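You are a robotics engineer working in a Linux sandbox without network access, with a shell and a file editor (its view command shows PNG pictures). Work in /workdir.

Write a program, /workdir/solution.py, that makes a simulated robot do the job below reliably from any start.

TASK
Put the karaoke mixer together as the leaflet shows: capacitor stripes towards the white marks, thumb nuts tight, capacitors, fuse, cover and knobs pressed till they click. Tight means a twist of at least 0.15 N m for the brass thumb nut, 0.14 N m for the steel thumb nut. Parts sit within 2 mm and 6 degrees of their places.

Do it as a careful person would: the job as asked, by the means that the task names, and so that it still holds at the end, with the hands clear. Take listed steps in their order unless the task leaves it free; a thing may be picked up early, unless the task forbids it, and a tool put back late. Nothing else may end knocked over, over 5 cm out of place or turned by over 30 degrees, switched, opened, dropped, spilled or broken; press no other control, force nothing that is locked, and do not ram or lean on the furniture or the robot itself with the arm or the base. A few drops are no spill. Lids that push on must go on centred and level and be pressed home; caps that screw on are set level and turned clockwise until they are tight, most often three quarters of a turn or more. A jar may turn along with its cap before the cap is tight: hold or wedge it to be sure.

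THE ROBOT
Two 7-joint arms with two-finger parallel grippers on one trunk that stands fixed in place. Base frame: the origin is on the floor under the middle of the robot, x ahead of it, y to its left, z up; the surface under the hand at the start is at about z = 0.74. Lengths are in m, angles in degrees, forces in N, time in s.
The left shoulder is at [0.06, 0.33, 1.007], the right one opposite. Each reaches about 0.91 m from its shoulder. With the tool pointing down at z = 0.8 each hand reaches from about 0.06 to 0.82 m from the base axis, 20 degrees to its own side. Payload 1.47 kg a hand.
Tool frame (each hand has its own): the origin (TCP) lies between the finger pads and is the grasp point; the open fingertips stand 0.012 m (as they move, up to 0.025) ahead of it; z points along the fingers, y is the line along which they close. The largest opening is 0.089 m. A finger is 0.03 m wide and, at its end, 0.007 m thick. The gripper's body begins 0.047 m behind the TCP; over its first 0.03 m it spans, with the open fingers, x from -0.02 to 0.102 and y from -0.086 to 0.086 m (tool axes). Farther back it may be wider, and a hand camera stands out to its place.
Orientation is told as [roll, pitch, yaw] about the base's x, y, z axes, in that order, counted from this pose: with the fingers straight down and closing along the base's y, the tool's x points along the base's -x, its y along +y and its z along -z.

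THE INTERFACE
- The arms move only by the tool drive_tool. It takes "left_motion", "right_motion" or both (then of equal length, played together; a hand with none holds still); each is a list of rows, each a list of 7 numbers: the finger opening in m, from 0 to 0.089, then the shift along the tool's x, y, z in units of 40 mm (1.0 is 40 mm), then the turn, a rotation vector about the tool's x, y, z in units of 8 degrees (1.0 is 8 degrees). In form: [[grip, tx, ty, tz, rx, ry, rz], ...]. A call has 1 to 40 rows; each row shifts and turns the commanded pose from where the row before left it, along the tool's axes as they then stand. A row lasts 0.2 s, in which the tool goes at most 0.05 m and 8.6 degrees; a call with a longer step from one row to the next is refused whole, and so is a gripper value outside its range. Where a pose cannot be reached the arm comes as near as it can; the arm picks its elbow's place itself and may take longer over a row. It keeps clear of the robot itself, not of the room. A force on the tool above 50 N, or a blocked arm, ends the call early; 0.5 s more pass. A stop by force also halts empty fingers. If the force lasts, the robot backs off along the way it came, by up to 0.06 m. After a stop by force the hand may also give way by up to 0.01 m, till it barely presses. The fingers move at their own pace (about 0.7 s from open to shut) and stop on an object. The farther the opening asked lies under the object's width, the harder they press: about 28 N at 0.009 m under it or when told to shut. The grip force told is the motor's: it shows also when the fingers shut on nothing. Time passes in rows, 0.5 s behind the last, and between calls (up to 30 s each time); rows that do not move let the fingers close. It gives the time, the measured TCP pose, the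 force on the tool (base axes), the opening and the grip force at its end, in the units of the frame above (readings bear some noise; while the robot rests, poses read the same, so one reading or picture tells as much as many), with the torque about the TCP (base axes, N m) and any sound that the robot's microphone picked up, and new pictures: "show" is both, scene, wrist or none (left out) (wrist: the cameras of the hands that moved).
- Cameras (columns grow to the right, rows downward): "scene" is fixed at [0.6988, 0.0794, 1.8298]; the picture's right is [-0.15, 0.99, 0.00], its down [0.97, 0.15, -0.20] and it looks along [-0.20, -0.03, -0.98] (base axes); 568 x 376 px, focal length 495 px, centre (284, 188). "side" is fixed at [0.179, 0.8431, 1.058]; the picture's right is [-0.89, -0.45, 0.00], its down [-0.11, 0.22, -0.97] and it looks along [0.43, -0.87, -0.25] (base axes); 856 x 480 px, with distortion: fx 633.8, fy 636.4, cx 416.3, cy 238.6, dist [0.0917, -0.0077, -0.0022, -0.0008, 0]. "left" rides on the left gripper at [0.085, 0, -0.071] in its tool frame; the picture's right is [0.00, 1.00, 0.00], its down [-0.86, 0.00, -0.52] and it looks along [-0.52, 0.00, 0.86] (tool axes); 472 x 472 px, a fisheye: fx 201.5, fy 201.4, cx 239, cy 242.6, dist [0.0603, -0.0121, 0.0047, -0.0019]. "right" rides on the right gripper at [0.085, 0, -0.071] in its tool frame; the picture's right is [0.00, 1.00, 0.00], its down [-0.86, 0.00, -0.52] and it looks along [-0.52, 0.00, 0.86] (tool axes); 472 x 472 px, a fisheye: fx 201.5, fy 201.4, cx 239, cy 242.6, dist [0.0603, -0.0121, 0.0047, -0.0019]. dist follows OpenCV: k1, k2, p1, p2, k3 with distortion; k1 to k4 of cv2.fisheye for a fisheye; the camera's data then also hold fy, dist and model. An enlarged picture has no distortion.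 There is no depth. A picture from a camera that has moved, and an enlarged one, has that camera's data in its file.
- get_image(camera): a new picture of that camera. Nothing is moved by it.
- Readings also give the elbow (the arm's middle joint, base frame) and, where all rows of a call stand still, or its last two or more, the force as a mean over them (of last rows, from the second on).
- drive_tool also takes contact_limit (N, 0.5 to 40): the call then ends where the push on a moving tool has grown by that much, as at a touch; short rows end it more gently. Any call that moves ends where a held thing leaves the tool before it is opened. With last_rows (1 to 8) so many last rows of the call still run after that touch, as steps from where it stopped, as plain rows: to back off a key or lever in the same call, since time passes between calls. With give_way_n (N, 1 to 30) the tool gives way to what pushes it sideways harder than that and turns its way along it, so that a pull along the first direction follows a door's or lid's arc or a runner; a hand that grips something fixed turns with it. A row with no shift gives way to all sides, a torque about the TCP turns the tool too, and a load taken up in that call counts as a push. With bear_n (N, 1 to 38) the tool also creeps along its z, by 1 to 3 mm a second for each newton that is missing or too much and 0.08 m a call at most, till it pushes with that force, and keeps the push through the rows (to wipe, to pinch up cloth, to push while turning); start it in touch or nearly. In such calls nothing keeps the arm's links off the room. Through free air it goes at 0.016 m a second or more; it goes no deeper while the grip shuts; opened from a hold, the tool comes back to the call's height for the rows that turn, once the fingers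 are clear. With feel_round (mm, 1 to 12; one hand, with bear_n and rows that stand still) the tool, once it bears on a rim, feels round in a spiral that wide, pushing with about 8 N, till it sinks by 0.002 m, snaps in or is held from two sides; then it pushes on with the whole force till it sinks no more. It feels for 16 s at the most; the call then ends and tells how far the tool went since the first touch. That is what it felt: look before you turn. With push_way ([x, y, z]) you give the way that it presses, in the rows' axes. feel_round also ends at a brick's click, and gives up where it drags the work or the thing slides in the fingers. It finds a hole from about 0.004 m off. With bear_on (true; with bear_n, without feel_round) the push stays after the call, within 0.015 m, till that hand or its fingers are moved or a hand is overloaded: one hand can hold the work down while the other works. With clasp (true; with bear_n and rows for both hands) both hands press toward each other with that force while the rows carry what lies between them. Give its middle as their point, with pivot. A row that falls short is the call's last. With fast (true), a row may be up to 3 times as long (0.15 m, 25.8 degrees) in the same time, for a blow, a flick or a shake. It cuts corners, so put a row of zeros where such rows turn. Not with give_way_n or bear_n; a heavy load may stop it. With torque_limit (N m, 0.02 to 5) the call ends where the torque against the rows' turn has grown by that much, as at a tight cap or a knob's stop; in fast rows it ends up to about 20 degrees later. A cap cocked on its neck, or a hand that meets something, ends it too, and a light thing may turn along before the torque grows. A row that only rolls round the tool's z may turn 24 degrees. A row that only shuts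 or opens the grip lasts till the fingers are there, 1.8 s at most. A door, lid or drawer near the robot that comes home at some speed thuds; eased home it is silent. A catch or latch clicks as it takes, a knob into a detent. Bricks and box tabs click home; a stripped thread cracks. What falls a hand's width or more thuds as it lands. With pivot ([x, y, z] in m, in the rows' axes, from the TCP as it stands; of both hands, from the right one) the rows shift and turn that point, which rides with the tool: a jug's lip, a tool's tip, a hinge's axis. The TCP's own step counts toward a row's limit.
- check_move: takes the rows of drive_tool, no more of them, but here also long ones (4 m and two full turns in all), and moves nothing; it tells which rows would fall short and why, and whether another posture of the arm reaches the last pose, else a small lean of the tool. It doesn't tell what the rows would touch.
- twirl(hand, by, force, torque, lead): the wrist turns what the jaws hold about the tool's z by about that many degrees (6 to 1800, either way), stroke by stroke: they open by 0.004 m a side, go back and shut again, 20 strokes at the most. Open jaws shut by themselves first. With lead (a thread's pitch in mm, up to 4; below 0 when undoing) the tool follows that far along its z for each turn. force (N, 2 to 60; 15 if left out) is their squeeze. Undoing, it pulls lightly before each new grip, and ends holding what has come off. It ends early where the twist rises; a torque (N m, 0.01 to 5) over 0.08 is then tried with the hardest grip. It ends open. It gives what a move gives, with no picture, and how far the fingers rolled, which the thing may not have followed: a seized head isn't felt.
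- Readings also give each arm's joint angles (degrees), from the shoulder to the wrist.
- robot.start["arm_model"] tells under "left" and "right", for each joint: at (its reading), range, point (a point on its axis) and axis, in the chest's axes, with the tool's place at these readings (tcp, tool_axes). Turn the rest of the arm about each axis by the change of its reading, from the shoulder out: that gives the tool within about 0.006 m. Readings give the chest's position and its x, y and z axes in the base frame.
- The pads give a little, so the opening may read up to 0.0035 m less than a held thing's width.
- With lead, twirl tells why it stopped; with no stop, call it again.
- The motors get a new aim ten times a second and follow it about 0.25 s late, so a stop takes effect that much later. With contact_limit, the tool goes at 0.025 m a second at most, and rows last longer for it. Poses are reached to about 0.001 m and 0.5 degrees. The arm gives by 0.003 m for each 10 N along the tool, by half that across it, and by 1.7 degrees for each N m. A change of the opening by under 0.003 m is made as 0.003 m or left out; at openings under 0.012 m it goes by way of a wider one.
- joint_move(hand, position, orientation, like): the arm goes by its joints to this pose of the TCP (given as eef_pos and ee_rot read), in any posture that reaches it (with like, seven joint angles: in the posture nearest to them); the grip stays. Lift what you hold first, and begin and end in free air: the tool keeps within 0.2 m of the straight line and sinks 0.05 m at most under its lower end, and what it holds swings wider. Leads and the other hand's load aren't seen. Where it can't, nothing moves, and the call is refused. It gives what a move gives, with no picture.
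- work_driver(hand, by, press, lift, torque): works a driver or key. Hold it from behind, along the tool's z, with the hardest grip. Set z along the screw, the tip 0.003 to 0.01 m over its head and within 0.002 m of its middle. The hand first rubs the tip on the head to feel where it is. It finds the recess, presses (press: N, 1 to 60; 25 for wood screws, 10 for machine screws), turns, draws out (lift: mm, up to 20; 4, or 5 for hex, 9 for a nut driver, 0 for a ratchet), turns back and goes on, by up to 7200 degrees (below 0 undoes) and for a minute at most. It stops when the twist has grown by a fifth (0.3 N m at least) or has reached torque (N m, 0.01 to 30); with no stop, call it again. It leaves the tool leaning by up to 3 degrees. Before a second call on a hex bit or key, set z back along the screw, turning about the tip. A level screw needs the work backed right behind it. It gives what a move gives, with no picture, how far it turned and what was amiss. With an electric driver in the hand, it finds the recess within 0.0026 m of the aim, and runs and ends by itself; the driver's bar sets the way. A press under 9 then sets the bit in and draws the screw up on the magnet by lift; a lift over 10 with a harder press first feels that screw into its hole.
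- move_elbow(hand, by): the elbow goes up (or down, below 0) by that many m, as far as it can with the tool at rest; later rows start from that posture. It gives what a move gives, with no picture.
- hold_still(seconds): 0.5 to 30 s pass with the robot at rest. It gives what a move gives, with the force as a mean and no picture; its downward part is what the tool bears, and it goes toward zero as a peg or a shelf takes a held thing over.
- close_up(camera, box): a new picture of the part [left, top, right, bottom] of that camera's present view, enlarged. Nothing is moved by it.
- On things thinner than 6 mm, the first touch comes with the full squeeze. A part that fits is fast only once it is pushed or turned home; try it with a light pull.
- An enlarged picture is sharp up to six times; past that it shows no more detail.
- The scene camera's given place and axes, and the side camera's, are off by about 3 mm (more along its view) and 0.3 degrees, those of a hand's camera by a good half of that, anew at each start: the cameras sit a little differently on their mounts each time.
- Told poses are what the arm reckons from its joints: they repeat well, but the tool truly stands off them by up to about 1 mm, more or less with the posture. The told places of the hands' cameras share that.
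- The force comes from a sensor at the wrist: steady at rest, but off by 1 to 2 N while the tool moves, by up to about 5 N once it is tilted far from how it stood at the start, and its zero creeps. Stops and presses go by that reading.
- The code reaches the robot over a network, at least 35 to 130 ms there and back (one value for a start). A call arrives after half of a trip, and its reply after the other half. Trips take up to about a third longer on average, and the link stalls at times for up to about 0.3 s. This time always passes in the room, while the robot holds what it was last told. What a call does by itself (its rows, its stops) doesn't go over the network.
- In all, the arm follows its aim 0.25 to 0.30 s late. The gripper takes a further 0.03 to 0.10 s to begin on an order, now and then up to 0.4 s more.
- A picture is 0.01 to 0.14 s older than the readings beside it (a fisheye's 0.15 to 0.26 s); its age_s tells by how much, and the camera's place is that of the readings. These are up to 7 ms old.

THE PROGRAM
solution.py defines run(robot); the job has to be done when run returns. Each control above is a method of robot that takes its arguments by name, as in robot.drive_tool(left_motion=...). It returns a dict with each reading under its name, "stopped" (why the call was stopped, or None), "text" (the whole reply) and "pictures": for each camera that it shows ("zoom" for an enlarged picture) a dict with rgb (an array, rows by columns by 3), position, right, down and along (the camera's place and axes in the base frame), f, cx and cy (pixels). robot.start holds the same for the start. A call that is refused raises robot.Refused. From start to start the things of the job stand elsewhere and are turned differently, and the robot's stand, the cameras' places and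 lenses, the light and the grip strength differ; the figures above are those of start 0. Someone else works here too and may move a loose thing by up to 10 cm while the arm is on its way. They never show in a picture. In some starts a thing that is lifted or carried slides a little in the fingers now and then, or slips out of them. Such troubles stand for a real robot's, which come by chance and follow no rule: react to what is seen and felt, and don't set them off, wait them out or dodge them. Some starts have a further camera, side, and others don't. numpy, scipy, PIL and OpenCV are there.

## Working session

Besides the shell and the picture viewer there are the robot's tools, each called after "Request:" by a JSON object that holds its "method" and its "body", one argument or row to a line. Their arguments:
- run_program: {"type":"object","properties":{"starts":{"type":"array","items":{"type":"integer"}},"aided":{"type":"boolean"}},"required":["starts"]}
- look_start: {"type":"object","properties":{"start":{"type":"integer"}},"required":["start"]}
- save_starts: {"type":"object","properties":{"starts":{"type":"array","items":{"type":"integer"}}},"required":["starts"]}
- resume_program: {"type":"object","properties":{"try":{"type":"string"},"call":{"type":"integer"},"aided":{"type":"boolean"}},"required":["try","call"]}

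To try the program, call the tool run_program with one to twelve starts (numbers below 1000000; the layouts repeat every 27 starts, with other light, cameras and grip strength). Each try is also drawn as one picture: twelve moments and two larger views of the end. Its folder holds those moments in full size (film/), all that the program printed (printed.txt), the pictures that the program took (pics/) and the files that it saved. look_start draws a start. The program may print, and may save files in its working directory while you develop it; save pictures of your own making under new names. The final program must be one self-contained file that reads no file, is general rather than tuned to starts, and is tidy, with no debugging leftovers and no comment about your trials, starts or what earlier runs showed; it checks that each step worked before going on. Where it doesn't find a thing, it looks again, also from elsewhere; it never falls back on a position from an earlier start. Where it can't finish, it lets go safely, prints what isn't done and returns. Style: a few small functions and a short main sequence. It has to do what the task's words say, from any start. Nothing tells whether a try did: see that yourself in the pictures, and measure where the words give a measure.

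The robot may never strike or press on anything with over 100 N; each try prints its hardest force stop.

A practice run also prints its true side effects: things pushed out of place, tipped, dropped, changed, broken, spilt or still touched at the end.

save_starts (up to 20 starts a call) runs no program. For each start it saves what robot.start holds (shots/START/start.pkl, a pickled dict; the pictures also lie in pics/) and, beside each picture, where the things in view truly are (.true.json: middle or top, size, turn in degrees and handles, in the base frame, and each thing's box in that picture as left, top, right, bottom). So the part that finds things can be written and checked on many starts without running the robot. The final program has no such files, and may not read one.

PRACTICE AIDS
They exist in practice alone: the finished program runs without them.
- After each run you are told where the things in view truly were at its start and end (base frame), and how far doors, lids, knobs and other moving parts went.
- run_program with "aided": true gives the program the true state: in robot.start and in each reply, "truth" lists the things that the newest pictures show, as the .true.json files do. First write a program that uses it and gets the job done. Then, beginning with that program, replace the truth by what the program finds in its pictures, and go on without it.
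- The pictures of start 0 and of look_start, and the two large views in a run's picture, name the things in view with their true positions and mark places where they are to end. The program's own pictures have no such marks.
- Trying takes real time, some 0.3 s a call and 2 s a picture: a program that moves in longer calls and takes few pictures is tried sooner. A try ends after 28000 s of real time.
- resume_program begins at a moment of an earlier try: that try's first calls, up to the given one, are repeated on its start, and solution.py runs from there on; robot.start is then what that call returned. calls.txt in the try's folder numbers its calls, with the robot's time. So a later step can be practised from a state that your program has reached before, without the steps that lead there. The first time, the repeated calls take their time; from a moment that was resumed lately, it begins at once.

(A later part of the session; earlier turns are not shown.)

```bash
cd /workdir && cat src/c_vision.py src/d_arm.py
```

```text
# ---------------------------------------------------------------- seeing

HUES = {"red": 357, "orange": 22, "tan": 33, "brass": 45, "green": 135, "cyan": 205, "blue": 228}
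REACHES = (2, 1.5, 1, 1, 0.7, 0.5)
NO_SHIFT = np.zeros((1, 3))


def camera_pose(picture):
    pose = shift(*np.multiply(picture["position"], 1000))
    pose[:3, :3] = Rotation.from_matrix(np.c_[picture["right"], picture["down"], picture["along"]]).as_matrix()
    return pose


def sample(image, pixels):
    return cv2.remap(image, pixels, None, cv2.INTER_LINEAR, borderMode=cv2.BORDER_REPLICATE)


class View:
    """An enlarged picture, the camera's pose and the bodies (solids, pose) that may block its sight."""

    def __init__(self, picture, correction, blockers):
        self.rgb = cv2.GaussianBlur(picture["rgb"].astype(np.float32), (0, 0), 0.8)
        self.told, self.focal, self.centre = camera_pose(picture), picture["f"], (picture["cx"], picture["cy"])
        self.correct(correction)
        self.blockers, self.maps = [], {}
        self.block(blockers)

    def correct(self, correction):
        self.pose = self.told @ correction
        self.eye = self.pose[:3, 3]
        self.matrix = self.pose[:3, :3] @ [[self.focal, 0, 0], [0, self.focal, 0], [*self.centre, 1]]

    def block(self, bodies):
        for solids, pose in bodies:
            pixels = self.project(apply(pose, corners(solids)))
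            self.blockers.append((pixels.min(0), pixels.max(0), (solids, pose)))

    def behind(self, bodies):
        """The same view with these bodies in the way, too."""
        view = copy(self)
        view.blockers = list(self.blockers)
        view.block(bodies)
        return view

    def project(self, points, shifts=0 * UP):
        points, shifts = np.float32((points - self.eye) @ self.matrix), np.float32(shifts @ self.matrix)
        x, y, depth = (points[..., axis] + shifts[..., axis] for axis in range(3))
        depth = np.maximum(depth, np.float32(1))
        return np.stack([x / depth, y / depth], -1)

    def rays(self, pixels):
        return np.c_[pixels, np.ones(len(pixels))] @ inverse(self.matrix)

    def pixel_size(self, point):
        return max((point - self.eye) @ self.pose[:3, 2], 50) / self.focal

    def frames(self, pixels):
        """Whether the region of these pixels reaches into the picture."""
        pixels = pixels.reshape(-1, 2)
        return (pixels.max(0) > 0).all() and (pixels.min(0) < self.rgb.shape[1::-1]).all()

    def inside(self, pixels):
        (rows, columns, _), x, y = self.rgb.shape, pixels[..., 0], pixels[..., 1]
        return (x > 3) & (x < columns - 4) & (y > 3) & (y < rows - 4)

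    def unblocked(self, points):
        pixels = self.project(points)
        low, high = pixels.min(0, initial=np.inf), pixels.max(0, initial=-np.inf)
        bodies = [body for start, end, body in self.blockers if (start < high).all() and (end > low).all()]
        return in_sight(bodies, self.eye, points)

    def shows(self, points):
        return self.inside(self.project(points)) & self.unblocked(points)

    def likeness(self, colour):
        """How much each pixel has that colour, 0 to 1, with the grey bench taken as white."""
        if colour not in self.maps:
            pixels = self.rgb[::5, ::5].reshape(-1, 3) + 1
            greyness = pixels.min(1) / pixels.max(1)
            greys = pixels[greyness >= min(0.65, np.quantile(greyness, 0.7))]
            white = np.median(greys[greys[:, 1] >= 0.6 * np.quantile(greys[:, 1], 0.9)], 0)
            hue, saturation, value = cv2.split(cv2.cvtColor(self.rgb / white, cv2.COLOR_RGB2HSV))
            vivid, black = np.clip((saturation - 0.12) / 0.25, 0, 1), np.clip((0.8 - value) / 0.4, 0, 1)
            self.maps.update(black=black, pale=(1 - vivid) * np.clip((value - 0.4) / 0.3, 0, 1))
            for name, middle in HUES.items():
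                self.maps[name] = vivid * (value > 0.12) * np.clip((abs(abs(hue - middle) - 180) - 162) / 9, 0, 1)
        return self.maps[colour]

    def edge_map(self, blur):
        """For each pixel, the doubled angle across the edge there, as a vector that is long for plain edges."""
        if blur not in self.maps and blur > 1:
            self.maps[blur] = np.clip(cv2.GaussianBlur(self.edge_map(1), (0, 0), 0.5 * blur) * blur ** 0.6, -1, 1)
        elif blur not in self.maps:
            right, down = cv2.Sobel(self.rgb, -1, 1, 0) / 8, cv2.Sobel(self.rgb, -1, 0, 1) / 8
            products = right ** 2 - down ** 2, 2 * right * down, right ** 2 + down ** 2
            cos, sin, strength = (sum(cv2.split(each)) for each in products)
            strength = cv2.dilate(strength, np.ones((3, 3)))[..., None]
            self.maps[blur] = cv2.merge([cos, sin]) / (strength + 2 * np.sqrt(strength) + 1)
        return self.maps[blur]

    def surface(self, solids, pose):
        """Points that a body shows to this view, and some beside it, by the colour to expect."""
        middle, size, angle = cv2.minAreaRect(self.project(apply(pose, corners(solids))))
        box = cv2.boxPoints((middle, tuple(np.add(size, 0.25 * min(size))), angle))
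        spread = np.outer(np.arange(150 + 20 * len(solids)), (0.7548777, 0.5698403)) % 1
        rays = self.rays(box[0] + spread @ (box[[1, 3]] - box[0])) * self.pixel_size(pose[:3, 3]) * self.focal
        enter = entries(solids, apply(inverse(pose), self.eye), apply(inverse(pose), self.eye + rays))
        hit = np.isfinite(enter.min(0))
        colours = np.where(hit, np.array([solid.colour or "" for solid in solids])[enter.argmin(0)], "other")
        points = self.eye + rays * np.where(hit, enter.min(0), 1)[:, None]
        return {colour: points[colours == colour] for colour in set(colours) - {""}}

    def edges(self, solids, pose):
        """The edge points of a body that this view shows, and the edges' directions, in the body's frame."""
        points, ways = outline(solids, apply(inverse(pose), self.eye), np.clip(max(solids[0].half) / 20, 0.6, 2))
        shown = self.shows(apply(pose, points))
        return points[shown], ways[shown]

    def nearest_edges(self, points, ways, reach):
        """For each edge point: the direction across it, how far off the picture's edge is, and how plain."""
        across = np.cross(points - self.eye, ways)
        across /= length(across)[:, None] + 1e-9
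        pixel = self.pixel_size(points.mean(0))
        reach = max(reach, 2 * pixel)
        offsets = np.arange(-reach - pixel, reach + 1.1 * pixel, pixel / 2)
        lines = points[:, None] + offsets[:, None] * across[:, None]
        profile = sum(sample(self.rgb, self.project(lines, k * pixel * ways[:, None])) for k in (-1.5, 0, 1.5)) / 3
        slope = length(profile[:, 2:] - profile[:, :-2])
        before, here, after = slope[:, :-2], slope[:, 1:-1], slope[:, 2:]
        peaks = here * ((here > before) & (here >= after))
        best = np.arange(len(points)), (peaks * np.exp(-(offsets[2:-2] / reach) ** 2)).argmax(1)
        between = np.clip((after - before)[best] / (abs(2 * here - before - after)[best] + 1e-6), -1, 1)
        return across, offsets[2:-2][best[1]] + between * pixel / 4, np.clip((peaks[best] - 2) / 8, 0, 1)

    def pulls(self, pose, edges, reach, frames):
        """Weighted equations (last column: the right side) for nudges in these frames that bring the edges home."""
        points = apply(pose, edges[0])
        across, gap, plain = self.nearest_edges(points, edges[1] @ pose[:3, :3].T, reach)
        pixel = self.pixel_size(points.mean(0))
        weight = np.sqrt(plain / (1 + (gap / max(0.4 * reach, 0.6 * pixel)) ** 2)) / (0.3 + pixel)
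        levers = [each @ frame[:3, :3] for frame in frames
                  for each in (across, np.radians(np.cross(points - frame[:3, 3], across)))]
        return weight[:, None] * np.column_stack([*levers, gap])


def solve(equations, so_far, slack):
    """The unknowns that best meet the equations and stay within about their slack."""
    equations = np.vstack([*equations, np.c_[np.diag(1 / np.array(slack)), -so_far / slack]])
    return so_far + np.linalg.lstsq(equations[:, :-1], equations[:, -1], rcond=None)[0]


def fit(solids, guess, views, slack, frame=None, reaches=REACHES):
    """Draws a body onto the edges in the views, by a nudge in the frame's axes of about the slack at most."""
    frame = shift(*guess[:3, 3]) if frame is None else frame
    outlines = [(view, view.edges(solids, guess)) for view in views]
    pose, moved = guess, np.zeros(6)
    for reach in reaches:
        moved = solve([view.pulls(pose, edges, reach, [frame]) for view, edges in outlines if len(edges[0])], moved, slack)
        pose = frame @ nudge(moved) @ inverse(frame) @ guess
    return pose


def calibrate(chassis, views):
    """How a camera truly sits on its mount, from its views of the chassis with the hand turned differently."""
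    starts = [sharpen(CHASSIS, chassis, [view], 3, 1)[1] for view in views]
    outlines = [view.edges(CHASSIS.solids, start) for view, start in zip(views, starts)]
    moved = np.zeros(12)
    for reach in (2, 2, *REACHES):
        equations = []
        for view, edges, start in zip(views, outlines, starts):
            pulls = view.pulls(start, edges, reach, [chassis, view.pose])
            ahead = inverse(chassis @ nudge(moved[:6])) @ start
            pulls[:, -1] += pulls[:, :6] @ np.r_[ahead[:3, 3], turn_of(ahead)]
            equations.append(pulls)
        moved = solve(equations, moved, (9, 9, 0.001, 0.001, 0.001, 9, 0.3, 0.3, 0.3, 0.03, 0.03, 0.03))
        starts = [chassis @ nudge(moved[:6])] * len(views)
        for view in views:
            view.correct(nudge(-moved[6:]))
    return nudge(-moved[6:]), starts[0]


def agreement(solids, mark, pose, views, shifts=NO_SHIFT, blur=0.3):
    """How well a body's edges and colours agree with the views, 0 to 1, for each shift of its pose."""
    sums, counts, wholes = defaultdict(float), defaultdict(float), defaultdict(float)
    for view in views:
        if not view.frames(view.project(apply(pose, corners(solids)), shifts[:, None])):
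            continue
        points, ways = outline(solids, apply(inverse(pose), view.eye), max(blur, max(solids[0].half) / 25, 1.2))
        points, ways = apply(pose, points), ways @ pose[:3, :3].T
        along = 2 * np.radians(bearing((view.project(points, ways) - view.project(points)).T))
        edge_map = view.edge_map(2 ** round(np.log2(np.clip(blur / view.pixel_size(pose[:3, 3]), 1, 16))))
        for name, points in {"edges": points, **view.surface(solids, pose)}.items():
            pixels = view.project(points, shifts[:, None])
            if name == "edges":
                found = sample(edge_map, pixels)
                found = -found[..., 0] * np.cos(along) - found[..., 1] * np.sin(along)
            else:
                found = 1 - sample(view.likeness(mark), pixels) if name == "other" else sample(view.likeness(name), pixels)
            shown = view.inside(pixels) & view.unblocked(points)
            sums[name] += (found * shown).sum(1)
            counts[name] += shown.sum(1)
            wholes[name] = max(wholes[name], len(points))
    means = {name: sums[name] / np.maximum(counts[name], 0.6 * wholes[name]) for name in sums}
    edges, marked = means.pop("edges", np.zeros(len(shifts))), means.pop(mark, 0)
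    return (2 * edges + marked + sum(means.values()) / max(len(means), 1)) / 4


def best_of(solids, mark, pose, views, shifts, yaws, blur, pivot):
    """The best (agreement, pose) among these shifts and turns about an upright axis through the pivot."""
    poses = [shift(*pivot) @ turn(z=yaw) @ shift(*-pivot) @ pose for yaw in yaws]
    scores = np.array([agreement(solids, mark, each, views, shifts, blur) for each in poses])
    yaw, place = np.unravel_index(scores.argmax(), scores.shape)
    return scores.max(), shift(*shifts[place]) @ poses[yaw]


def symmetry(kind, pose):
    return kind.symmetry if abs(pose[2, 2]) > 0.7 else 1


def with_stripe(pose, views):
    """The pose of a standing capacitor, turned so that its -y points at the white stripe on its rim."""
    angles = np.radians(np.arange(360))
    rim = apply(pose, [np.c_[radius * np.sin(angles), -radius * np.cos(angles), 0 * angles + 31.7] for radius in (7.8, 8.2, 8.6)])
    pattern = np.r_[-np.ones(26), np.ones(51), -np.ones(26)]
    match = np.zeros(360)
    for view in views:
        if view.shows(rim[1]).all():
            light = np.sqrt(sample(view.rgb, view.project(rim)).min(2).mean(0))
            match += correlate1d(light, pattern, mode="wrap")
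    return pose @ turn(z=match.argmax())


def sharpen(kind, pose, views, step, twist):
    """Tries ever smaller shifts and turns on the bench around a rough pose, and ends with a fit."""
    turns = np.arange(-2, 3) if symmetry(kind, pose) else np.zeros(1)
    while step > 1.3:
        step, twist, middle = step / 2.5, twist / 2.5, apply(pose, kind.solids[0].middle)
        pose = best_of(kind.solids, kind.mark, pose, views, grid(5 * step, step), twist * turns, step, middle)[1]
    pose = fit(kind.solids, pose, views, (3, 3, 0.001, 0.001, 0.001, 5 if turns.any() else 0.001))
    if kind is CAPACITOR and pose[2, 2] > 0.7:
        pose = with_stripe(pose, views)
    return agreement(kind.solids, kind.mark, pose, views)[0], pose


def sightings(mark, height, views):
    """Places at that height where a patch of this solid's size and colour shows, plainest first."""
    found = []
    for view in views:
        size = min(mark.half[:2]) * view.focal / (view.eye[2] - height)
        likeness = view.likeness(mark.colour)
        patch = cv2.stackBlur(likeness, (int(2.5 * size) | 1,) * 2) - cv2.blur(likeness, (int(6 * size) | 1,) * 2)
        rows, columns = np.nonzero((patch > 0.08) & (patch == cv2.dilate(patch, np.ones((int(3 * size) | 1,) * 2))))
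        rays = view.rays(np.c_[columns, rows])
        places = view.eye + rays * (height - view.eye[2]) / rays[:, 2:]
        shown = view.shows(places) & (length(places - view.eye) < 600)
        found += zip(patch[rows, columns][shown], places[shown])
    places = np.zeros((0, 3))
    for _, place in sorted(found, key=lambda each: -each[0]):
        if (length(places - place) > max(mark.half[:2])).all():
            places = np.vstack([places, place])
    return places


def search(kind, rest, views, vacant):
    """Where a thing that rests on the bench in this way may be: (agreement, pose), best first."""
    mark = next(solid for solid in kind.solids if solid.colour == kind.mark)
    middle, step = apply(rest, mark.middle), max(1.5, min(mark.half[:2]) / 4, max(mark.half) / 14)
    shifts = grid(0.8 * max(mark.half) + 2 * step, step)
    yaws = np.arange(0, 360 / symmetry(kind, rest), 12) if symmetry(kind, rest) else [0]
    yaws = np.arange(-24, 25, 4) if kind is LEAFLET else yaws
    places = [place for place in sightings(mark, BENCH + middle[2], views) if vacant(place)]
    rough = [best_of(kind.solids[:8], kind.mark, shift(*place - middle) @ rest, views, shifts, some, step, place)
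             for place in places[:150 // len(yaws)] for some in np.array_split(yaws, 1 + len(yaws) // 6)]
    rough = sorted((each for each in rough if vacant(each[1][:3, 3])), key=lambda each: -each[0])
    found = [sharpen(kind, pose, views, step, 12) for score, pose in rough[:12] if score > 0.7 * rough[0][0]]
    return sorted(found, key=lambda each: -each[0])


# ---------------------------------------------------------------- the arms

DOWN = np.diag([-1.0, 1.0, -1.0, 1.0])
STILL = [0.0] * 6
CAMERA = block(93.5, 0, 35, 32, -99, -66)


def tool_pose(place, yaw, lean=(0, 0, 0)):
    return shift(*place) @ turn(*lean) @ turn(z=yaw) @ DOWN


def yaw_of(poses):
    return bearing([poses[..., 1, 1] - poses[..., 0, 0], -poses[..., 1, 0] - poses[..., 0, 1]])


def lean_of(pose):
    return turn_of(pose @ DOWN @ turn(z=-yaw_of(pose)))


def fingertip(width):
    """How far the fingertips stand ahead of the tool's origin at this opening."""
    return np.interp(width, [0, 20, 30, 50, 70, 88.8], [24.8, 25.6, 25.2, 23, 18.8, 12.4])


def hand(width):
    tip = fingertip(width)
    finger = ((1.1, 29, 2.2, 38.5, 1.7), (4.75, 29.4, 5.1, 38.5, 0.9), (9.6, 29, 4.6, 38.5, 17.5),
              (10, 30, 20, 55, 39), (15, 30, 40, 70, 53), (22 - width / 19, 30, 64 - width / 9.5, 100, 68))
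    return [*[block(0, side * (width / 2 + y), broad, thick, tip - start, tip - end)
              for side in (-1, 1) for y, broad, thick, start, end in finger],
            block(4, 0, 48, 98, -130, -47), block(-42, 0, 24, 34, -118, -81), drum(0, 0, 90, -300, -130)]


@cache
def skin(width):
    """Points along the edges of the hand, closest on the fingers."""
    return np.vstack([rims(solid, 4 if solid.half[1] < 3 else 11)[:, :3] for solid in [*hand(width), CAMERA]])


class Arm:
    def __init__(self, robot, name):
        self.robot, self.name, self.side = robot, name, 1 if name == "left" else -1
        model = robot.start["arm_model"][name]
        self.shoulder = 1000 * np.add(robot.start["chest position"], model["point"][0])
        self.roll_sense = -np.sign(np.dot(model["axis"][6], model["tool_axes"][2]))
        self.home = tool_pose((400, 420 * self.side, 950), 45 * self.side)
        self.read(robot.start)
        self.opening = 89
        self.lens = robot.start["pictures"][name]
        self.mount = inverse(self.pose) @ camera_pose(self.lens)
        self.correction = np.eye(4)
        self.load = None  # the part in the fingers, with its pose in the tool's frame

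    def read(self, reply):
        self.pose = shift(*np.multiply(reply[self.name + "_eef_pos"], 1000))
        self.pose[:3, :3] = Rotation.from_euler("xyz", reply[self.name + "_ee_rot"], degrees=True).as_matrix()
        self.pose = self.pose @ DOWN
        self.width = 1000 * reply[self.name + "_gripper_width"]
        self.elbow = np.multiply(reply[self.name + "_elbow"], 1000)
        self.roll = 180 + self.roll_sense * reply[self.name + "_joint angles"][6]
        return reply

    def roll_at(self, poses):
        """The last joint's angle at these poses: 0 and 360 are its stops, with the camera towards the shoulder."""
        return (yaw_of(poses) - bearing((poses[..., :3, 3] - self.shoulder).T).T) % 360

    def strain(self, poses):
        """A cost that grows as the poses near the end of the reach, the last joint's stops or a straight wrist."""
        axis = poses[..., :3, 2]
        way = poses[..., :3, 3] - 247 * axis - self.shoulder
        stretch = np.hypot(length(np.cross(way, axis)) - 76, (way * axis).sum(-1))
        twist = abs(self.roll_at(poses) - 180) + 40 * length(axis[..., :2])
        outward = (way * axis)[..., :2].sum(-1) / length(way[..., :2])
        return (np.interp(stretch, [180, 260, 590, 632, 645, 900], [100, 0, 0, 6, 100, 999])
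                + np.interp(twist, [0, 145, 163, 173], [0, 1, 8, 100]) + np.interp(outward, [0.66, 0.78], [0, 100]))

    def raise_elbow(self):
        """Lifts an elbow that has swung aside, as the joints would soon run out of range with it there."""
        way = self.pose[:3, 3] - 247 * self.pose[:3, 2] - self.shoulder
        if abs(np.cross(way, self.elbow - self.shoulder)[2]) > 50 * length(way[:2]):
            self.read(self.robot.move_elbow(hand=self.name, by=0.2))
            log("elbow", REC.last[self.name + "_joint angles"], self.elbow)

    def path(self, goals, step=40):
        """Poses that lead through the goals, turning the way that keeps the last joint off its stops."""
        poses = [self.pose]
        roll = self.roll + wrapped(self.roll_at(self.pose) - self.roll)
        for goal in goals:
            start = poses[-1]
            lean, yaw, swing = lean_of(start), yaw_of(start), wrapped(yaw_of(goal) - yaw_of(start))
            roll += swing - bearing(goal[:3, 3] - self.shoulder) + bearing(start[:3, 3] - self.shoulder)
            if not -10 < roll < 370:
                swing, roll = swing + roll % 360 - roll, roll % 360
            way, tilt = goal[:3, 3] - start[:3, 3], lean_of(goal) - lean
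            count = int(max(length(way) / step, (length(tilt) + abs(swing)) / 8.3) + 0.999)
            poses += [tool_pose(start[:3, 3] + way * t, yaw + swing * t, lean + tilt * t)
                      for t in np.linspace(0, 1, count + 1)[1:]]
        return poses

    def bulk(self):
        """Points on the hand and on what it holds, in the tool's frame."""
        return np.vstack([skin(round(max(self.width, self.opening))), *([self.load.region()] if self.load else [])])

    def holds(self):
        return self.width > self.opening + 3

    def drive(self, rows, **options):
        for first in range(0, len(rows), 40):
            motion = [[float(value) for value in (self.opening / 1000, *row)] for row in rows[first:first + 40]]
            reply = self.read(self.robot.drive_tool(**{self.name + "_motion": motion}, **options))
            if self.load and not self.holds():
                raise Setback(f"the {self.load.kind.name} left the fingers")
            if reply["stopped"]:
                break
        return reply

    def follow(self, *goals, step=45, **options):
        poses = self.path(goals, step)
        steps = [inverse(a) @ b for a, b in zip(poses, poses[1:])]
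        return self.drive([[*(each[:3, 3] / 40), *(turn_of(each) / 8)] for each in steps] + [STILL], **options)

    def move(self, *goals, step=45):
        """Goes through the goals in free air, and makes sure that it arrives."""
        stopped = self.follow(*goals, step=step)["stopped"]
        if not stopped and near(self.pose, goals[-1], 25, 10) and not near(self.pose, goals[-1], 4, 3):
            self.follow(goals[-1])
        if not near(self.pose, goals[-1], 4, 3):
            raise Setback(f"the {self.name} hand did not get to its place")

    def set_fingers(self, opening):
        self.opening = round(np.clip(opening, 0, 89))
        self.drive([STILL])

    def look(self, regions, blockers=()):
        """Enlarged pictures of these regions, each given by some points, once the arm is at rest."""
        self.read(self.robot.hold_still(seconds=0.5))
        return [View(self.close_up(points), self.correction, [(hand(self.width), self.pose), *blockers]) for points in regions]

    def close_up(self, points):
        seen = apply(inverse(self.pose @ self.mount), points)
        flat = np.clip(seen[:, :2] / np.maximum(seen[:, 2:], 1), -1.5, 1.5)
        middle, half = (flat.max(0) + flat.min(0)) / 2, max(np.ptp(flat, axis=0).max() / 2, 0.15)
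        lens = self.lens
        matrix = np.array([[lens["f"], 0, lens["cx"]], [0, lens["fy"], lens["cy"]], [0, 0, 1]])
        box = cv2.fisheye.distortPoints(np.array([[middle - half, middle + half]]), matrix, np.array(lens["dist"]))
        box = np.clip(box[0], 0, lens["rgb"].shape[1::-1]).round().astype(int).ravel().tolist()
        return self.robot.close_up(camera=self.name, box=box)["pictures"]["zoom"]
```

```bash
cd /workdir && cat src/e_world.py src/f_plan.py src/g_grasp.py
```

```text
# ---------------------------------------------------------------- the bench

MAP_CORNER, MAP_SIZE = np.array([150, -800]), np.array([1000, 1600])
PLAIN = 0.42  # the least agreement at which a thing counts as seen


@dataclass(eq=False)
class Thing:
    kind: Kind
    pose: np.ndarray

    def body(self):
        return self.kind.solids, self.pose

    def region(self, margin=0):
        return apply(self.pose, corners(self.kind.solids) + margin * CUBE)

    def regions(self, margin):
        """What to take pictures of: a small thing as a whole, a long one by halves."""
        region = self.region(margin)
        return [(region + end.mean(0)) / 2 for end in (region[:4], region[4:])] if self.kind.solids[0].half[0] > 50 else [region]


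def cells(points):
    x, y = (np.clip(points[..., axis] - MAP_CORNER[axis] + 0.5, 0, MAP_SIZE[axis] - 1).astype(int) for axis in (0, 1))
    return x, y


def relief(bodies):
    """A map of the heights of these bodies (solids, pose) over the bench, with a cell for each mm."""
    shapes = [apply(pose, rims(solid, 2)[:, :3] if solid.round else corners([solid])) for solids, pose in bodies for solid in solids]
    heights = np.zeros(MAP_SIZE, np.float32)
    for points in sorted(shapes, key=lambda points: points[:, 2].max()):
        cv2.fillConvexPoly(heights, cv2.convexHull(np.int32(points[:, 1::-1] - MAP_CORNER[::-1] + 0.5)), points[:, 2].max() - BENCH)
    return heights


def rests(kind):
    """The ways in which a thing of this kind may rest on the bench."""
    if kind is LEAFLET:
        return [turn(z=-90) @ turn(x=75)]
    return [shift(z=kind.solids[0].half[0]) @ turn(y=90)] if kind is FUSE else [np.eye(4)]


class Bench:
    """The arms, and all that they know of the things before them."""

    def __init__(self, robot):
        self.arms = [Arm(robot, "left"), Arm(robot, "right")]
        self.things, self.backdrop, self.refuted = [], [], []
        self.clutter = np.zeros(MAP_SIZE, np.uint8)
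        self.todo = list(STEPS)

    @property
    def mixer(self):
        return self.things[0]

    def bodies(self, but=None):
        return [thing.body() for thing in self.things if thing is not but and thing.kind is not LEAFLET] + self.backdrop

    def missing(self):
        kinds = [CHASSIS, LEAFLET] + [step.kind for step in self.todo]
        for thing in self.things:
            kinds.remove(next(kind for kind in kinds if kind.name == thing.kind.name))
        return kinds

    def vacant(self, place):
        return in_sight(self.bodies(), place + 1500 * UP, np.array([[*place[:2], BENCH - 1]]))[0]

    def doubt(self, thing):
        """What speaks against a find: it lies far from the kit, or a close look has refuted it before."""
        place = thing.pose[:3, 3]
        refuted = sum(each.kind is thing.kind and length(each.pose[:3, 3] - place) < 15 for each in self.refuted)
        return 0.15 * refuted + max(0, abs(place[1]) - 450) / 1000

    def find(self, kinds, views):
        """Notes the missing things of these kinds that the views show, the surest first."""
        found = [(score, Thing(kind, pose)) for kind in dict.fromkeys(self.missing()) if kind in kinds
                 for rest in rests(kind) for score, pose in search(kind, rest, views, self.vacant)]
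        for score, thing in sorted(((score - self.doubt(thing), thing) for score, thing in found), key=lambda each: -each[0]):
            if score > PLAIN and thing.kind in self.missing() and self.vacant(thing.region().mean(0)):
                log("found", thing.kind.name, round(score, 2), thing.pose[:3, 3], round(bearing(thing.pose[:, 1]) - 90))
                self.things.append(thing)
                bodies = [thing.body()]
                if thing.kind is LEAFLET:
                    bodies = self.backdrop = [(SHEET, thing.pose), (WALL + BRINK, thing.pose @ turn(x=-75))]
                for view in views:
                    view.block(bodies)

    def find_clutter(self, views):
        """Notes where the views show something other than the bare bench and the known things."""
        places = grid(750, 4) + (640, 0, BENCH)
        seen, bare = np.zeros((2, len(places)), bool)
        for view in views:
            shown = np.flatnonzero(view.inside(view.project(places)))
            shown = shown[view.unblocked(places[shown])]
            columns, rows = view.project(places[shown]).astype(int).T
            contrast = cv2.morphologyEx(np.log(view.rgb[..., 1] + 10), cv2.MORPH_GRADIENT, np.ones((5, 5)))
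            seen[shown] = True
            bare[shown] |= ((contrast < 0.13) & (view.likeness("pale") > 0.5))[rows, columns]
        self.clutter[:] = 0
        self.clutter[cells(places[seen & ~bare])] = 1
        known = cv2.dilate(relief(self.bodies()), np.ones((19, 19))) > 0
        self.clutter = cv2.dilate(self.clutter * ~known, np.ones((11, 11)))


class Terrain:
    """The obstacles on the bench, with ever wider margins around them."""

    def __init__(self, bench, but=None):
        self.heights, self.clutter = relief(bench.bodies(but)), bench.clutter
        self.margins = [(cv2.dilate(self.heights, cv2.getStructuringElement(cv2.MORPH_ELLIPSE, (size, size))), cost)
                        for size, cost in ((1, 12), (5, 6), (11, 2), (23, 0.6))]

    def has_room(self, kind, poses):
        """At which of these poses a thing of this kind stays clear of all others."""
        low, high = corners(kind.solids)[[0, -1]]
        points = np.mgrid[low[0]:high[0]:30j, low[1]:high[1]:15j, low[2]:high[2]:2j].reshape(3, -1).T
        taken = (self.margins[1][0] > 1) | (self.clutter > 0)
        return np.array([not taken[cells(apply(pose, points))].any() for pose in poses])

    def clash(self, poses, points):
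        """A cost that grows as these points of a hand or a part near an obstacle, for each of its poses."""
        places = np.float32(points) @ np.float32(poses[:, :3, :3]).swapaxes(1, 2) + np.float32(poses[:, None, :3, 3] - BENCH * UP)
        where, heights = cells(places), places[..., 2]
        costs = sum(cost * np.sqrt(np.maximum(tops[where] - heights, 0).max(1)) for tops, cost in self.margins)
        return costs + 2 * np.sqrt((self.clutter[where] * (heights < 35)).sum(1))


# ---------------------------------------------------------------- getting about

CRUISE = BENCH + 60  # nothing on the bench stands as high


def raised(pose, points):
    return shift(z=max(0, CRUISE - apply(pose, points)[:, 2].min())) @ pose


def lift(arm):
    if apply(arm.pose, arm.bulk())[:, 2].min() < CRUISE - 3:
        arm.move(raised(arm.pose, arm.bulk()), step=15)


def travel(bench, arm, goal):
    """Parks the other arm, then goes up, across and down to the goal, round whatever stands in the way."""
    def route(limit):
        bends = [shift(x=min(0, limit - end[0, 3])) @ end for end in (arm.pose, goal)]
        return np.array([raised(pose, points) for pose in arm.path([*bends, goal])])

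    other = bench.arms[arm.side > 0]
    if goal is not arm.home and not near(other.pose, other.home, 20, 20):
        travel(bench, other, other.home)
    lift(arm)
    arm.raise_elbow()
    points, terrain = arm.bulk(), Terrain(bench)
    routes = [route(limit) for limit in range(950, 400, -60)]
    arm.move(*min(routes, key=lambda poses: (terrain.clash(poses, points) + arm.strain(poses) / 10 + 0.5).sum())[1:], goal)


def overlook(bench, x, y, regions):
    """Views of these regions from high above this place on the bench, by the hand on that side."""
    arm = bench.arms[int(y < 0)]
    arm.opening = arm.opening if arm.load else 89
    travel(bench, arm, tool_pose((min(x, 640), y + 135 * arm.side, 1060), 90 * arm.side, (-15 * arm.side, 0, 0)))
    return arm.look(regions, bench.bodies())


def survey(bench, x):
    """Looks over the whole bench, along a line at this x, for all that is missing."""
    views = []
    for y in (425, 250, 75, -425, -250, -75):
        views += overlook(bench, x, y, [(middle, y, BENCH) + CUBE * (165, 165, 0) for middle in (535, 785)])
    bench.find([CHASSIS], views)
    if bench.things and not bench.backdrop:
        bench.find([FACE_PLATE, COVER], views)
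        bench.find([LEAFLET], views)
        for arm, own in zip(bench.arms[::-1], (views[6:], views[:6])) if bench.backdrop else ():
            adjust_camera(bench, arm, own)
    if bench.backdrop:
        bench.find([FACE_PLATE, COVER, BOARD, TRANSFORMER], views)
        bench.find(bench.missing(), views)
        bench.find_clutter(views)


def look_for(bench, kind):
    """A thing of this kind; if none is known, looks over the bench, and once more from elsewhere."""
    for x in (640, 520, None):
        things = [thing for thing in bench.things if thing.kind is kind]
        if things:
            return things[-1]
        if x:
            survey(bench, x)
    raise Setback(f"no {kind.name} is to be seen")


def recheck(bench, thing):
    """Looks for a thing around the place where it is no longer seen."""
    bench.things.remove(thing)
    bench.refuted.append(thing)
    views = overlook(bench, *thing.pose[:2, 3], [region.mean(0) + CUBE * (135, 135, 0) for region in thing.regions(40)])
    bench.find([thing.kind], views)


def adjust_camera(bench, arm, earlier):
    """Finds how the arm's camera sits on its mount, and corrects its earlier views."""
    views = []
    way = (bench.mixer.pose[:3, 3] - (40, 0, 0) - arm.shoulder)[:2]
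    for roll, height in ((50, 850), (110, 940), (170, 850)):
        place = arm.shoulder[:2] + way * min(1, 670 / length(way))
        travel(bench, arm, tool_pose((*place, height), bearing(way) + roll * arm.side))
        views += arm.look([bench.mixer.region()], bench.bodies(bench.mixer))
    arm.correction, bench.mixer.pose = calibrate(bench.mixer.pose, views)
    log("calibrated", arm.name, arm.correction[:3, 3], turn_of(arm.correction), bench.mixer.pose[:3, 3], [agreement(CHASSIS.solids, "green", bench.mixer.pose, [v])[0].round(2) for v in views])
    for view in earlier:
        view.correct(arm.correction)


# ---------------------------------------------------------------- choosing a grasp

Grasp = namedtuple("Grasp", "tool width approach opening cost")  # the tool's poses are in the part's frame
Plan = namedtuple("Plan", "cost arm grasp goal direct")
NO_PLAN = Plan(np.inf, None, None, None, False)
PITCHES = (0, -4, 4, -8, 8, -15, 15, -22, 22, -30, 30, 40)
RELAY = 22  # the cost of setting a part down on the way


def upright(pose):
    return pose[2, 2] > 0.7


def grasps(part):
    """The ways to take a part, with the lowest corner of the fingers at its grip point.

    On a wide part the hand may come down aside and askew, to keep off what stands close behind it."""
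    kind, pose = part.kind, part.pose
    if upright(pose):
        base, pitches = shift(*apply(pose, kind.grip)) @ turn(z=bearing(pose[:, 0])), PITCHES
        widths = {yaw: kind.spans[yaw % 180 == 0] for yaw in range(0, 360, 90 if kind.symmetry else 15)}
    else:
        base = shift(*apply(pose, 15 * UP)[:2], part.region()[:, 2].min() + 0.2) @ turn(z=bearing(pose[:, 2]))
        widths, pitches = dict.fromkeys((0, 180), kind.spans[int(abs(pose[2, 0]) > 0.7)]), (*PITCHES, 56, 60, 64)
    for (yaw, width), pitch in product([each for each in widths.items() if each[1]], pitches):
        side, back = np.sign(pitch), 1.5 / max(np.tan(np.radians(abs(pitch))), 0.1)
        level = inverse(pose) @ base @ turn(z=yaw)
        tool = shift(x=side * back) @ turn(y=pitch) @ shift(-15 * side, 0, fingertip(width)) @ DOWN
        for way, aside, skew in product((-1, 1), (0, 6, 12), (0, 4, 8, 12)) if width > 50 else [(0, 0, 0)]:
            approach = level @ turn(x=-way * skew) @ shift(y=way * aside) @ tool
            yield Grasp(level @ tool, width, approach, min(round(width) + 9 + 2 * aside, 89), 0.2 * aside + 0.6 * skew)


def plans(bench, terrain, part, goals, lean):
    """For each of these poses the cheapest plan that brings the part there, with the hand leaning so far at most."""
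    best = [NO_PLAN] * len(goals)
    for grasp in grasps(part) if len(goals) else ():
        pick, places = (part.pose @ grasp.approach)[None], goals @ grasp.tool
        leans = np.degrees(np.arccos(np.clip(-places[:, 2, 2], -1, 1)))
        if leans.min() < lean + 2:
            clash = terrain.clash(pick, skin(grasp.opening)) + terrain.clash(places, skin(round(grasp.width) + 7))
            for arm in bench.arms:
                change = np.tanh(length(turn_of(inverse(arm.pose) @ pick[0])) / 30)
                costs = grasp.cost + clash + arm.strain(pick) + arm.strain(places) + 0.2 * leans + change
                best = [Plan(cost, arm, grasp, goal, False) if cost < old.cost else old for cost, goal, old in zip(costs, goals, best)]
    return sorted((plan for plan in best if plan.arm), key=lambda plan: plan.cost)


def cheapest(some):
    return min(some, key=lambda plan: plan.cost, default=NO_PLAN)


def seat_plan(bench, terrain, part, step):
    seats = np.array([bench.mixer.pose @ shift(*step.seat) @ turn(z=360 * k / step.turns) for k in range(step.turns)])
    return cheapest(plans(bench, terrain, part, seats, step.lean))._replace(direct=True)


def free_poses(terrain, part):
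    """Poses at which the part could be set down on the bare bench, within easy reach."""
    room = cv2.distanceTransform(np.uint8(terrain.heights + terrain.clutter == 0), cv2.DIST_L2, 3)
    spots = np.array(sorted(grid(440, 35), key=length)) + (520, 0, BENCH)
    rest = rests(part.kind)[0]
    poses = np.array([shift(*spot) @ turn(z=yaw) @ rest for spot in spots[room[cells(spots)] > 38] for yaw in range(0, 360, 30)])
    return poses[terrain.has_room(part.kind, poses)][:120] if len(poses) else poses


def choose(bench, part, step):
    """A plan that brings the part to its seat, or else to a place from which that is easy."""
    terrain = Terrain(bench, part)
    best = seat_plan(bench, terrain, part, step)
    goals = free_poses(terrain, part) if best.cost > RELAY + 5 else []
    for plan in plans(bench, terrain, part, goals, 65):
        if RELAY + plan.cost + 5 < best.cost:
            onward = seat_plan(bench, terrain, Thing(part.kind, plan.goal), step)
            best = cheapest([best, plan._replace(cost=RELAY + plan.cost + onward.cost)])
    if best.cost > 100:
        raise Setback("no hand can get at it")
    log("plan", best.arm.name, round(best.cost, 1), "direct" if best.direct else best.goal[:3, 3], "yaw", round(yaw_of(part.pose @ best.grasp.tool)), round(yaw_of(best.goal @ best.grasp.tool)), "lean", lean_of(part.pose @ best.grasp.approach)[:2], best.grasp.opening)
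    return best


def pull_plan(bench):
    """A plan that draws the chassis to where an upright hand reaches all studs; None if it does so now."""
    def strain(pose):
        studs = [apply(pose, step.seat) + 30 * UP for step in STEPS if step.torque]
        return sum(min(arm.strain(tool_pose(stud, 180)) for arm in bench.arms) for stud in studs)

    mixer, terrain = bench.mixer, Terrain(bench, bench.mixer)
    goals = np.array([shift(*way) @ mixer.pose @ turn(z=yaw) for way in grid(42, 7) for yaw in (-8, 0, 8)])
    goals = goals[terrain.has_room(CHASSIS, goals) & [strain(goal) + RELAY < strain(mixer.pose) for goal in goals]]
    if len(goals):
        return cheapest(plan._replace(cost=plan.cost + strain(plan.goal)) for plan in plans(bench, terrain, mixer, goals, 30))
    return None
```

```bash
cd /workdir && cat src/h_steps.py; cat dev/build.sh; cat /tmp/x.py; cat dev/sub.py dev/sec.sh
```

```text
# ---------------------------------------------------------------- handling the parts

def inspect(bench, arm, part):
    """Measures a thing from close by. If it is not there, looks around for it."""
    score, pose = sharpen(part.kind, part.pose, arm.look(part.regions(14), bench.bodies(part)), 3, 5)
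    log("inspect", part.kind.name, round(score, 2), (pose - part.pose)[:3, 3], turn_of(pose @ inverse(part.pose))[2].round(1))
    if score < PLAIN:
        recheck(bench, part)
        raise Setback(f"the {part.kind.name} is not where it was seen")
    part.pose = pose


def take(bench, part, planner):
    """Grips a part as the planner says once it is measured from close by, and gives that plan."""
    plan = planner()
    for _ in range(3):
        arm, before = plan.arm, part.pose @ plan.grasp.approach
        arm.opening = max(plan.grasp.opening, 66)
        travel(bench, arm, shift(z=CRUISE - BENCH - part.kind.grip[2] / 2) @ before)
        inspect(bench, arm, part)
        plan = planner() or plan
        if plan.arm is arm and near(before, part.pose @ plan.grasp.approach, 9, 12):
            break
    else:
        raise Setback("its place stays unclear")
    grasp, pick = plan.grasp, part.pose @ plan.grasp.approach
    depth = part.region()[:, 2].max() - apply(pick, skin(grasp.opening))[:, 2].min()
    arm.opening = grasp.opening
    arm.move(shift(z=min(depth, 25) + 4) @ pick, step=12)
    arm.follow(shift(z=0 if upright(part.pose) else -2.5) @ pick, contact_limit=4)
    log("at pick", (inverse(pick) @ arm.pose)[:3, 3])
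    if (arm.pose - pick)[2, 3] > 2.5:
        raise Setback("the fingers met something on the way down")
    arm.set_fingers(grasp.width - 11)
    log("gripped", round(arm.width, 1), grasp.width)
    if not -4 < arm.width - grasp.width < 4:
        raise Setback("the fingers did not close on it")
    arm.load = Thing(part.kind, shift(*(inverse(arm.pose) @ pick)[:3, 3] * (1, 0, 1)) @ inverse(grasp.tool))
    return plan


def let_go(arm):
    arm.load = None
    arm.set_fingers(arm.width + 8)
    lift(arm)


def measure_load(arm, views):
    """Measures how the part sits in the fingers."""
    kind, guess = arm.load.kind, arm.pose @ arm.load.pose
    slack = (3, 1, 2, 3, 3, 0.3) if len(views) > 1 else (3, 0.001, 0.02, 0.001, 0.05, 0.001)
    pose = fit(kind.solids, guess, views, slack, arm.pose @ shift(z=20), (4, 3, 3, *REACHES) if len(views) > 1 else REACHES)
    if kind is CAPACITOR and upright(pose):
        pose = with_stripe(pose, views)
    log("in hand", (inverse(arm.pose) @ (pose - guess))[:3, 3], turn_of(inverse(arm.pose) @ pose @ inverse(arm.load.pose)), agreement(kind.solids, kind.mark, pose, views)[0].round(2), round(arm.width, 1))
    arm.load.pose = inverse(arm.pose) @ pose


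def measure_mixer(bench, views, part):
    """The pose of the mixer as these views show it, with this part before it."""
    mixer, views = bench.mixer, [view.behind([part.body()]) for view in views]
    score, pose = sharpen(mixer.kind, mixer.pose, views, 2, 1)
    if score < PLAIN - 0.1:
        recheck(bench, mixer)
        raise Setback("the mixer is not where it was seen")
    free = fit(mixer.kind.solids, pose, views, (3, 3, 2, 0.01, 0.01, 2))
    log("mixer", round(score, 2), (pose - mixer.pose)[:3, 3], turn_of(pose @ inverse(mixer.pose))[2].round(1), (free - pose)[:3, 3])
    mixer.pose = pose
    return free


def lower(arm, goal):
    """Goes down to a little under the goal, or to a touch."""
    arm.follow(shift(z=-2) @ goal, contact_limit=4)
    log("lowered", (arm.pose - goal)[:3, 3])


def push(arm, force, **options):
    """Bears straight down with this force and eases off again; tells whether something clicked."""
    down = (-arm.pose[2, :3]).tolist()
    text = arm.drive([STILL] * 10, bear_n=force, push_way=down, **options)["text"]
    log("bore", arm.pose[:3, 3], REC.last[arm.name + "_force"])
    text += arm.drive([STILL] * 4, bear_n=1, push_way=down)["text"]
    log("eased", arm.pose[:3, 3], REC.last[arm.name + "_force"])
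    return "snap" in text or "click" in text


def set_down(bench, arm, goal):
    """Puts the part in the fingers on the bench."""
    travel(bench, arm, shift(z=12) @ goal @ inverse(arm.load.pose))
    lower(arm, shift(z=-4) @ goal @ inverse(arm.load.pose))
    bench.things.append(Thing(arm.load.kind, goal))
    let_go(arm)


def insert(bench, arm, step, seat):
    """Brings the part in the fingers over its seat and down as far as it goes; gives the tool's pose for home."""
    gap = step.entry - step.seat[2]
    travel(bench, arm, shift(z=gap + 8) @ bench.mixer.pose @ seat @ inverse(arm.load.pose))
    views = arm.look([*Thing(step.kind, arm.pose @ arm.load.pose).regions(12), bench.mixer.region()], bench.bodies(bench.mixer))
    measure_load(arm, views[:-1])
    goal = measure_mixer(bench, views, Thing(step.kind, arm.pose @ arm.load.pose)) @ seat @ inverse(arm.load.pose)
    arm.move(shift(z=gap + 2) @ goal, step=4)
    lower(arm, goal)
    return goal


def screw(arm, step, goal):
    """Turns a thumb nut down until the twist reaches the step's torque."""
    arm.load = None
    for _ in range(6):
        reply = arm.read(arm.robot.twirl(hand=arm.name, by=720, force=15, torque=step.torque, lead=0.6))
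        log("twirled", (arm.pose - goal)[:3, 3], yaw_of(arm.pose).round(), yaw_of(goal).round(), arm.roll, arm.width)
        if "rose to the torque" in reply["text"]:
            return
        arm.opening = step.kind.spans[0] + 9
        arm.move(shift(z=1.5) @ goal)
    raise Setback("it does not get tight")


def check(bench, arm, step, seat):
    """Measures how the part sits at its seat."""
    arm.opening = 66
    arm.move(shift(z=10) @ arm.pose)
    part = Thing(step.kind, bench.mixer.pose @ seat)
    views = arm.look([*part.regions(14), bench.mixer.region()], bench.bodies(bench.mixer))
    home = measure_mixer(bench, views, part) @ seat
    pose = fit(step.kind.solids, home, views[:-1], (0.1, 0.1, 3, 0.1, 0.1, 1 if step.kind.symmetry else 0.001))
    if step.kind is CAPACITOR:
        pose = with_stripe(pose, views[:1])
    log("CHECK", step.kind.name, (inverse(home) @ pose)[:3, 3], turn_of(inverse(home) @ pose), agreement(step.kind.solids, step.kind.mark, pose, views[:-1])[0].round(2))


def install(bench, step):
    """Fetches the part for a step, seats it and checks that it is home."""
    part = look_for(bench, step.kind)
    plan = take(bench, part, lambda: choose(bench, part, step))
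    arm, seat = plan.arm, inverse(bench.mixer.pose) @ plan.goal
    bench.things.remove(part)
    lift(arm)
    if not plan.direct:
        set_down(bench, arm, plan.goal)
        return False
    goal = insert(bench, arm, step, seat)
    if step.force:
        clicked = push(arm, step.force)
        log("pushed", clicked, (arm.pose - goal)[:3, 3])
        if not clicked and step.kind is not FUSE:
            clicked = push(arm, step.force, feel_round=3)
            log("felt", clicked, (arm.pose - goal)[:3, 3])
    elif (arm.pose - goal)[2, 3] > (8 if step.torque else 1.5):
        push(arm, 8, feel_round=3)
        log("felt", (arm.pose - goal)[:3, 3])
        lower(arm, shift(z=(goal - arm.pose)[2, 3]) @ arm.pose)
    if step.torque:
        screw(arm, step, goal)
    let_go(arm)
    check(bench, arm, step, seat)
    if step.force and not clicked:
        top = apply(bench.mixer.pose @ seat, corners(step.kind.solids)[-1] * UP)
        arm.opening = 0
        travel(bench, arm, tool_pose(top + 38 * UP, yaw_of(arm.pose)))
        lower(arm, tool_pose(top + 24 * UP, yaw_of(arm.pose)))
        log("top press", push(arm, 32), arm.pose[2, 3] - top[2] - 24)
        arm.move(shift(z=40) @ arm.pose)
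        check(bench, arm, step, seat)
    solids = [solid._replace(middle=tuple(np.add(solid.middle, step.seat))) for solid in step.kind.solids]
    bench.mixer.kind = replace(bench.mixer.kind, solids=bench.mixer.kind.solids + solids)
    return True


def bring_near(bench):
    """Draws the chassis nearer by its middle rib if its studs are too far off to screw a nut on."""
    if pull_plan(bench):
        plan = take(bench, bench.mixer, lambda: pull_plan(bench))
        log("pull", (plan.goal - bench.mixer.pose)[:3, 3], plan.cost)
        plan.arm.follow(plan.goal @ inverse(plan.arm.load.pose), contact_limit=15)
        bench.mixer.pose = plan.goal
        let_go(plan.arm)
        inspect(bench, plan.arm, bench.mixer)


def free_hands(bench):
    """Sets down what a hand still holds, and lifts the hands clear."""
    for arm in bench.arms:
        if arm.load and not arm.holds():
            lost, arm.load = Thing(arm.load.kind, arm.pose @ arm.load.pose), None
            bench.things.append(lost)
            recheck(bench, lost)
        elif arm.load:
            terrain = Terrain(bench)
            goals = free_poses(terrain, arm.load)
            tools = goals @ inverse(arm.load.pose)
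            set_down(bench, arm, goals[(arm.strain(tools) + terrain.clash(tools, skin(round(arm.width) + 7))).argmin()])
        elif arm.pose[2, 3] < CRUISE + 10:
            let_go(arm)


def run(robot):
    bench = Bench(robot)
    look_for(bench, LEAFLET)
    log("missing", [k.name for k in bench.missing()], save(bench))
    bring_near(bench)
    while bench.todo:
        for _ in range(6):
            try:
                log("=====", bench.todo[0].kind.name, save(bench))
                if install(bench, bench.todo[0]):
                    break
            except Setback as setback:
                log("SETBACK", setback)
                free_hands(bench)
        else:
            break
        bench.todo.pop(0)
    for arm in bench.arms:
        travel(bench, arm, arm.home)
    log("END", len(bench.todo))
cd /workdir; cat src/*.py dev/rec.py > solution.py
cat >> solution.py <<'X'
_run=run
def run(robot):
    try: _run(Rec(robot))
    except Exception:
        import traceback;traceback.print_exc(file=sys.stdout)
X
[ -n "$1" ] && cat $1 >> solution.py; python3 -m py_compile solution.py
import os
_n=int(os.getcwd().split('start')[-1])
_keep=[(CAPACITOR,FUSE,HEAT_SINK,COVER),(BOARD,RADIO,FACE_PLATE,BIG_KNOB,KNOB)][_n%2]
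_inst=install
def install(bench,step):
    if step.kind in _keep: return _inst(bench,step)
    bench.todo.append(step) if any(s.kind in _keep for s in bench.todo) else None
    return True
_log=log
def log(*a):
    if not(a[0]=='=====' and a[1] not in [k.name for k in _keep]):_log(*a)
def sub(f,a,b):
    import glob
    f=glob.glob('/workdir/src/'+f+'*')[0];s=open(f).read();assert s.count(a)==1,(f,a,s.count(a));open(f,'w').write(s.replace(a,b))
def put(f,name,text):
    "replace the top-level def/class (or method, if text is indented) of that name"
    import glob,re
    f=glob.glob('/workdir/src/'+f+'*')[0];s=open(f).read();ind=' '*(len(text)-len(text.lstrip(' ')))
    m=re.search(rf'^{ind}(def|class) {name}\b.*\n(({ind} .*)?\n)*',s,re.M);assert m,name
    tail=m.group(0)[len(m.group(0).rstrip('\n')):]
    open(f,'w').write(s[:m.start()]+(text.rstrip('\n')+tail if text.strip() else '')+s[m.end():])
# sec.sh run "section" [filter-out]
for d in /workdir/runs/$1; do echo "## ${d##*start}"; awk -v k="===== $2" '/=====/{p=index($0,k)} p' $d/log.txt | grep -v "${3:-@@@}" | sed 's/  */ /g; s/\[ /[/g; s/ \]/]/g; s/-0\. /0 /g; s/\. / /g; s/\.\]/]/g; s/^\[\([0-9]*\) [0-9]*\]/\1/' | cut -c1-150; done
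```

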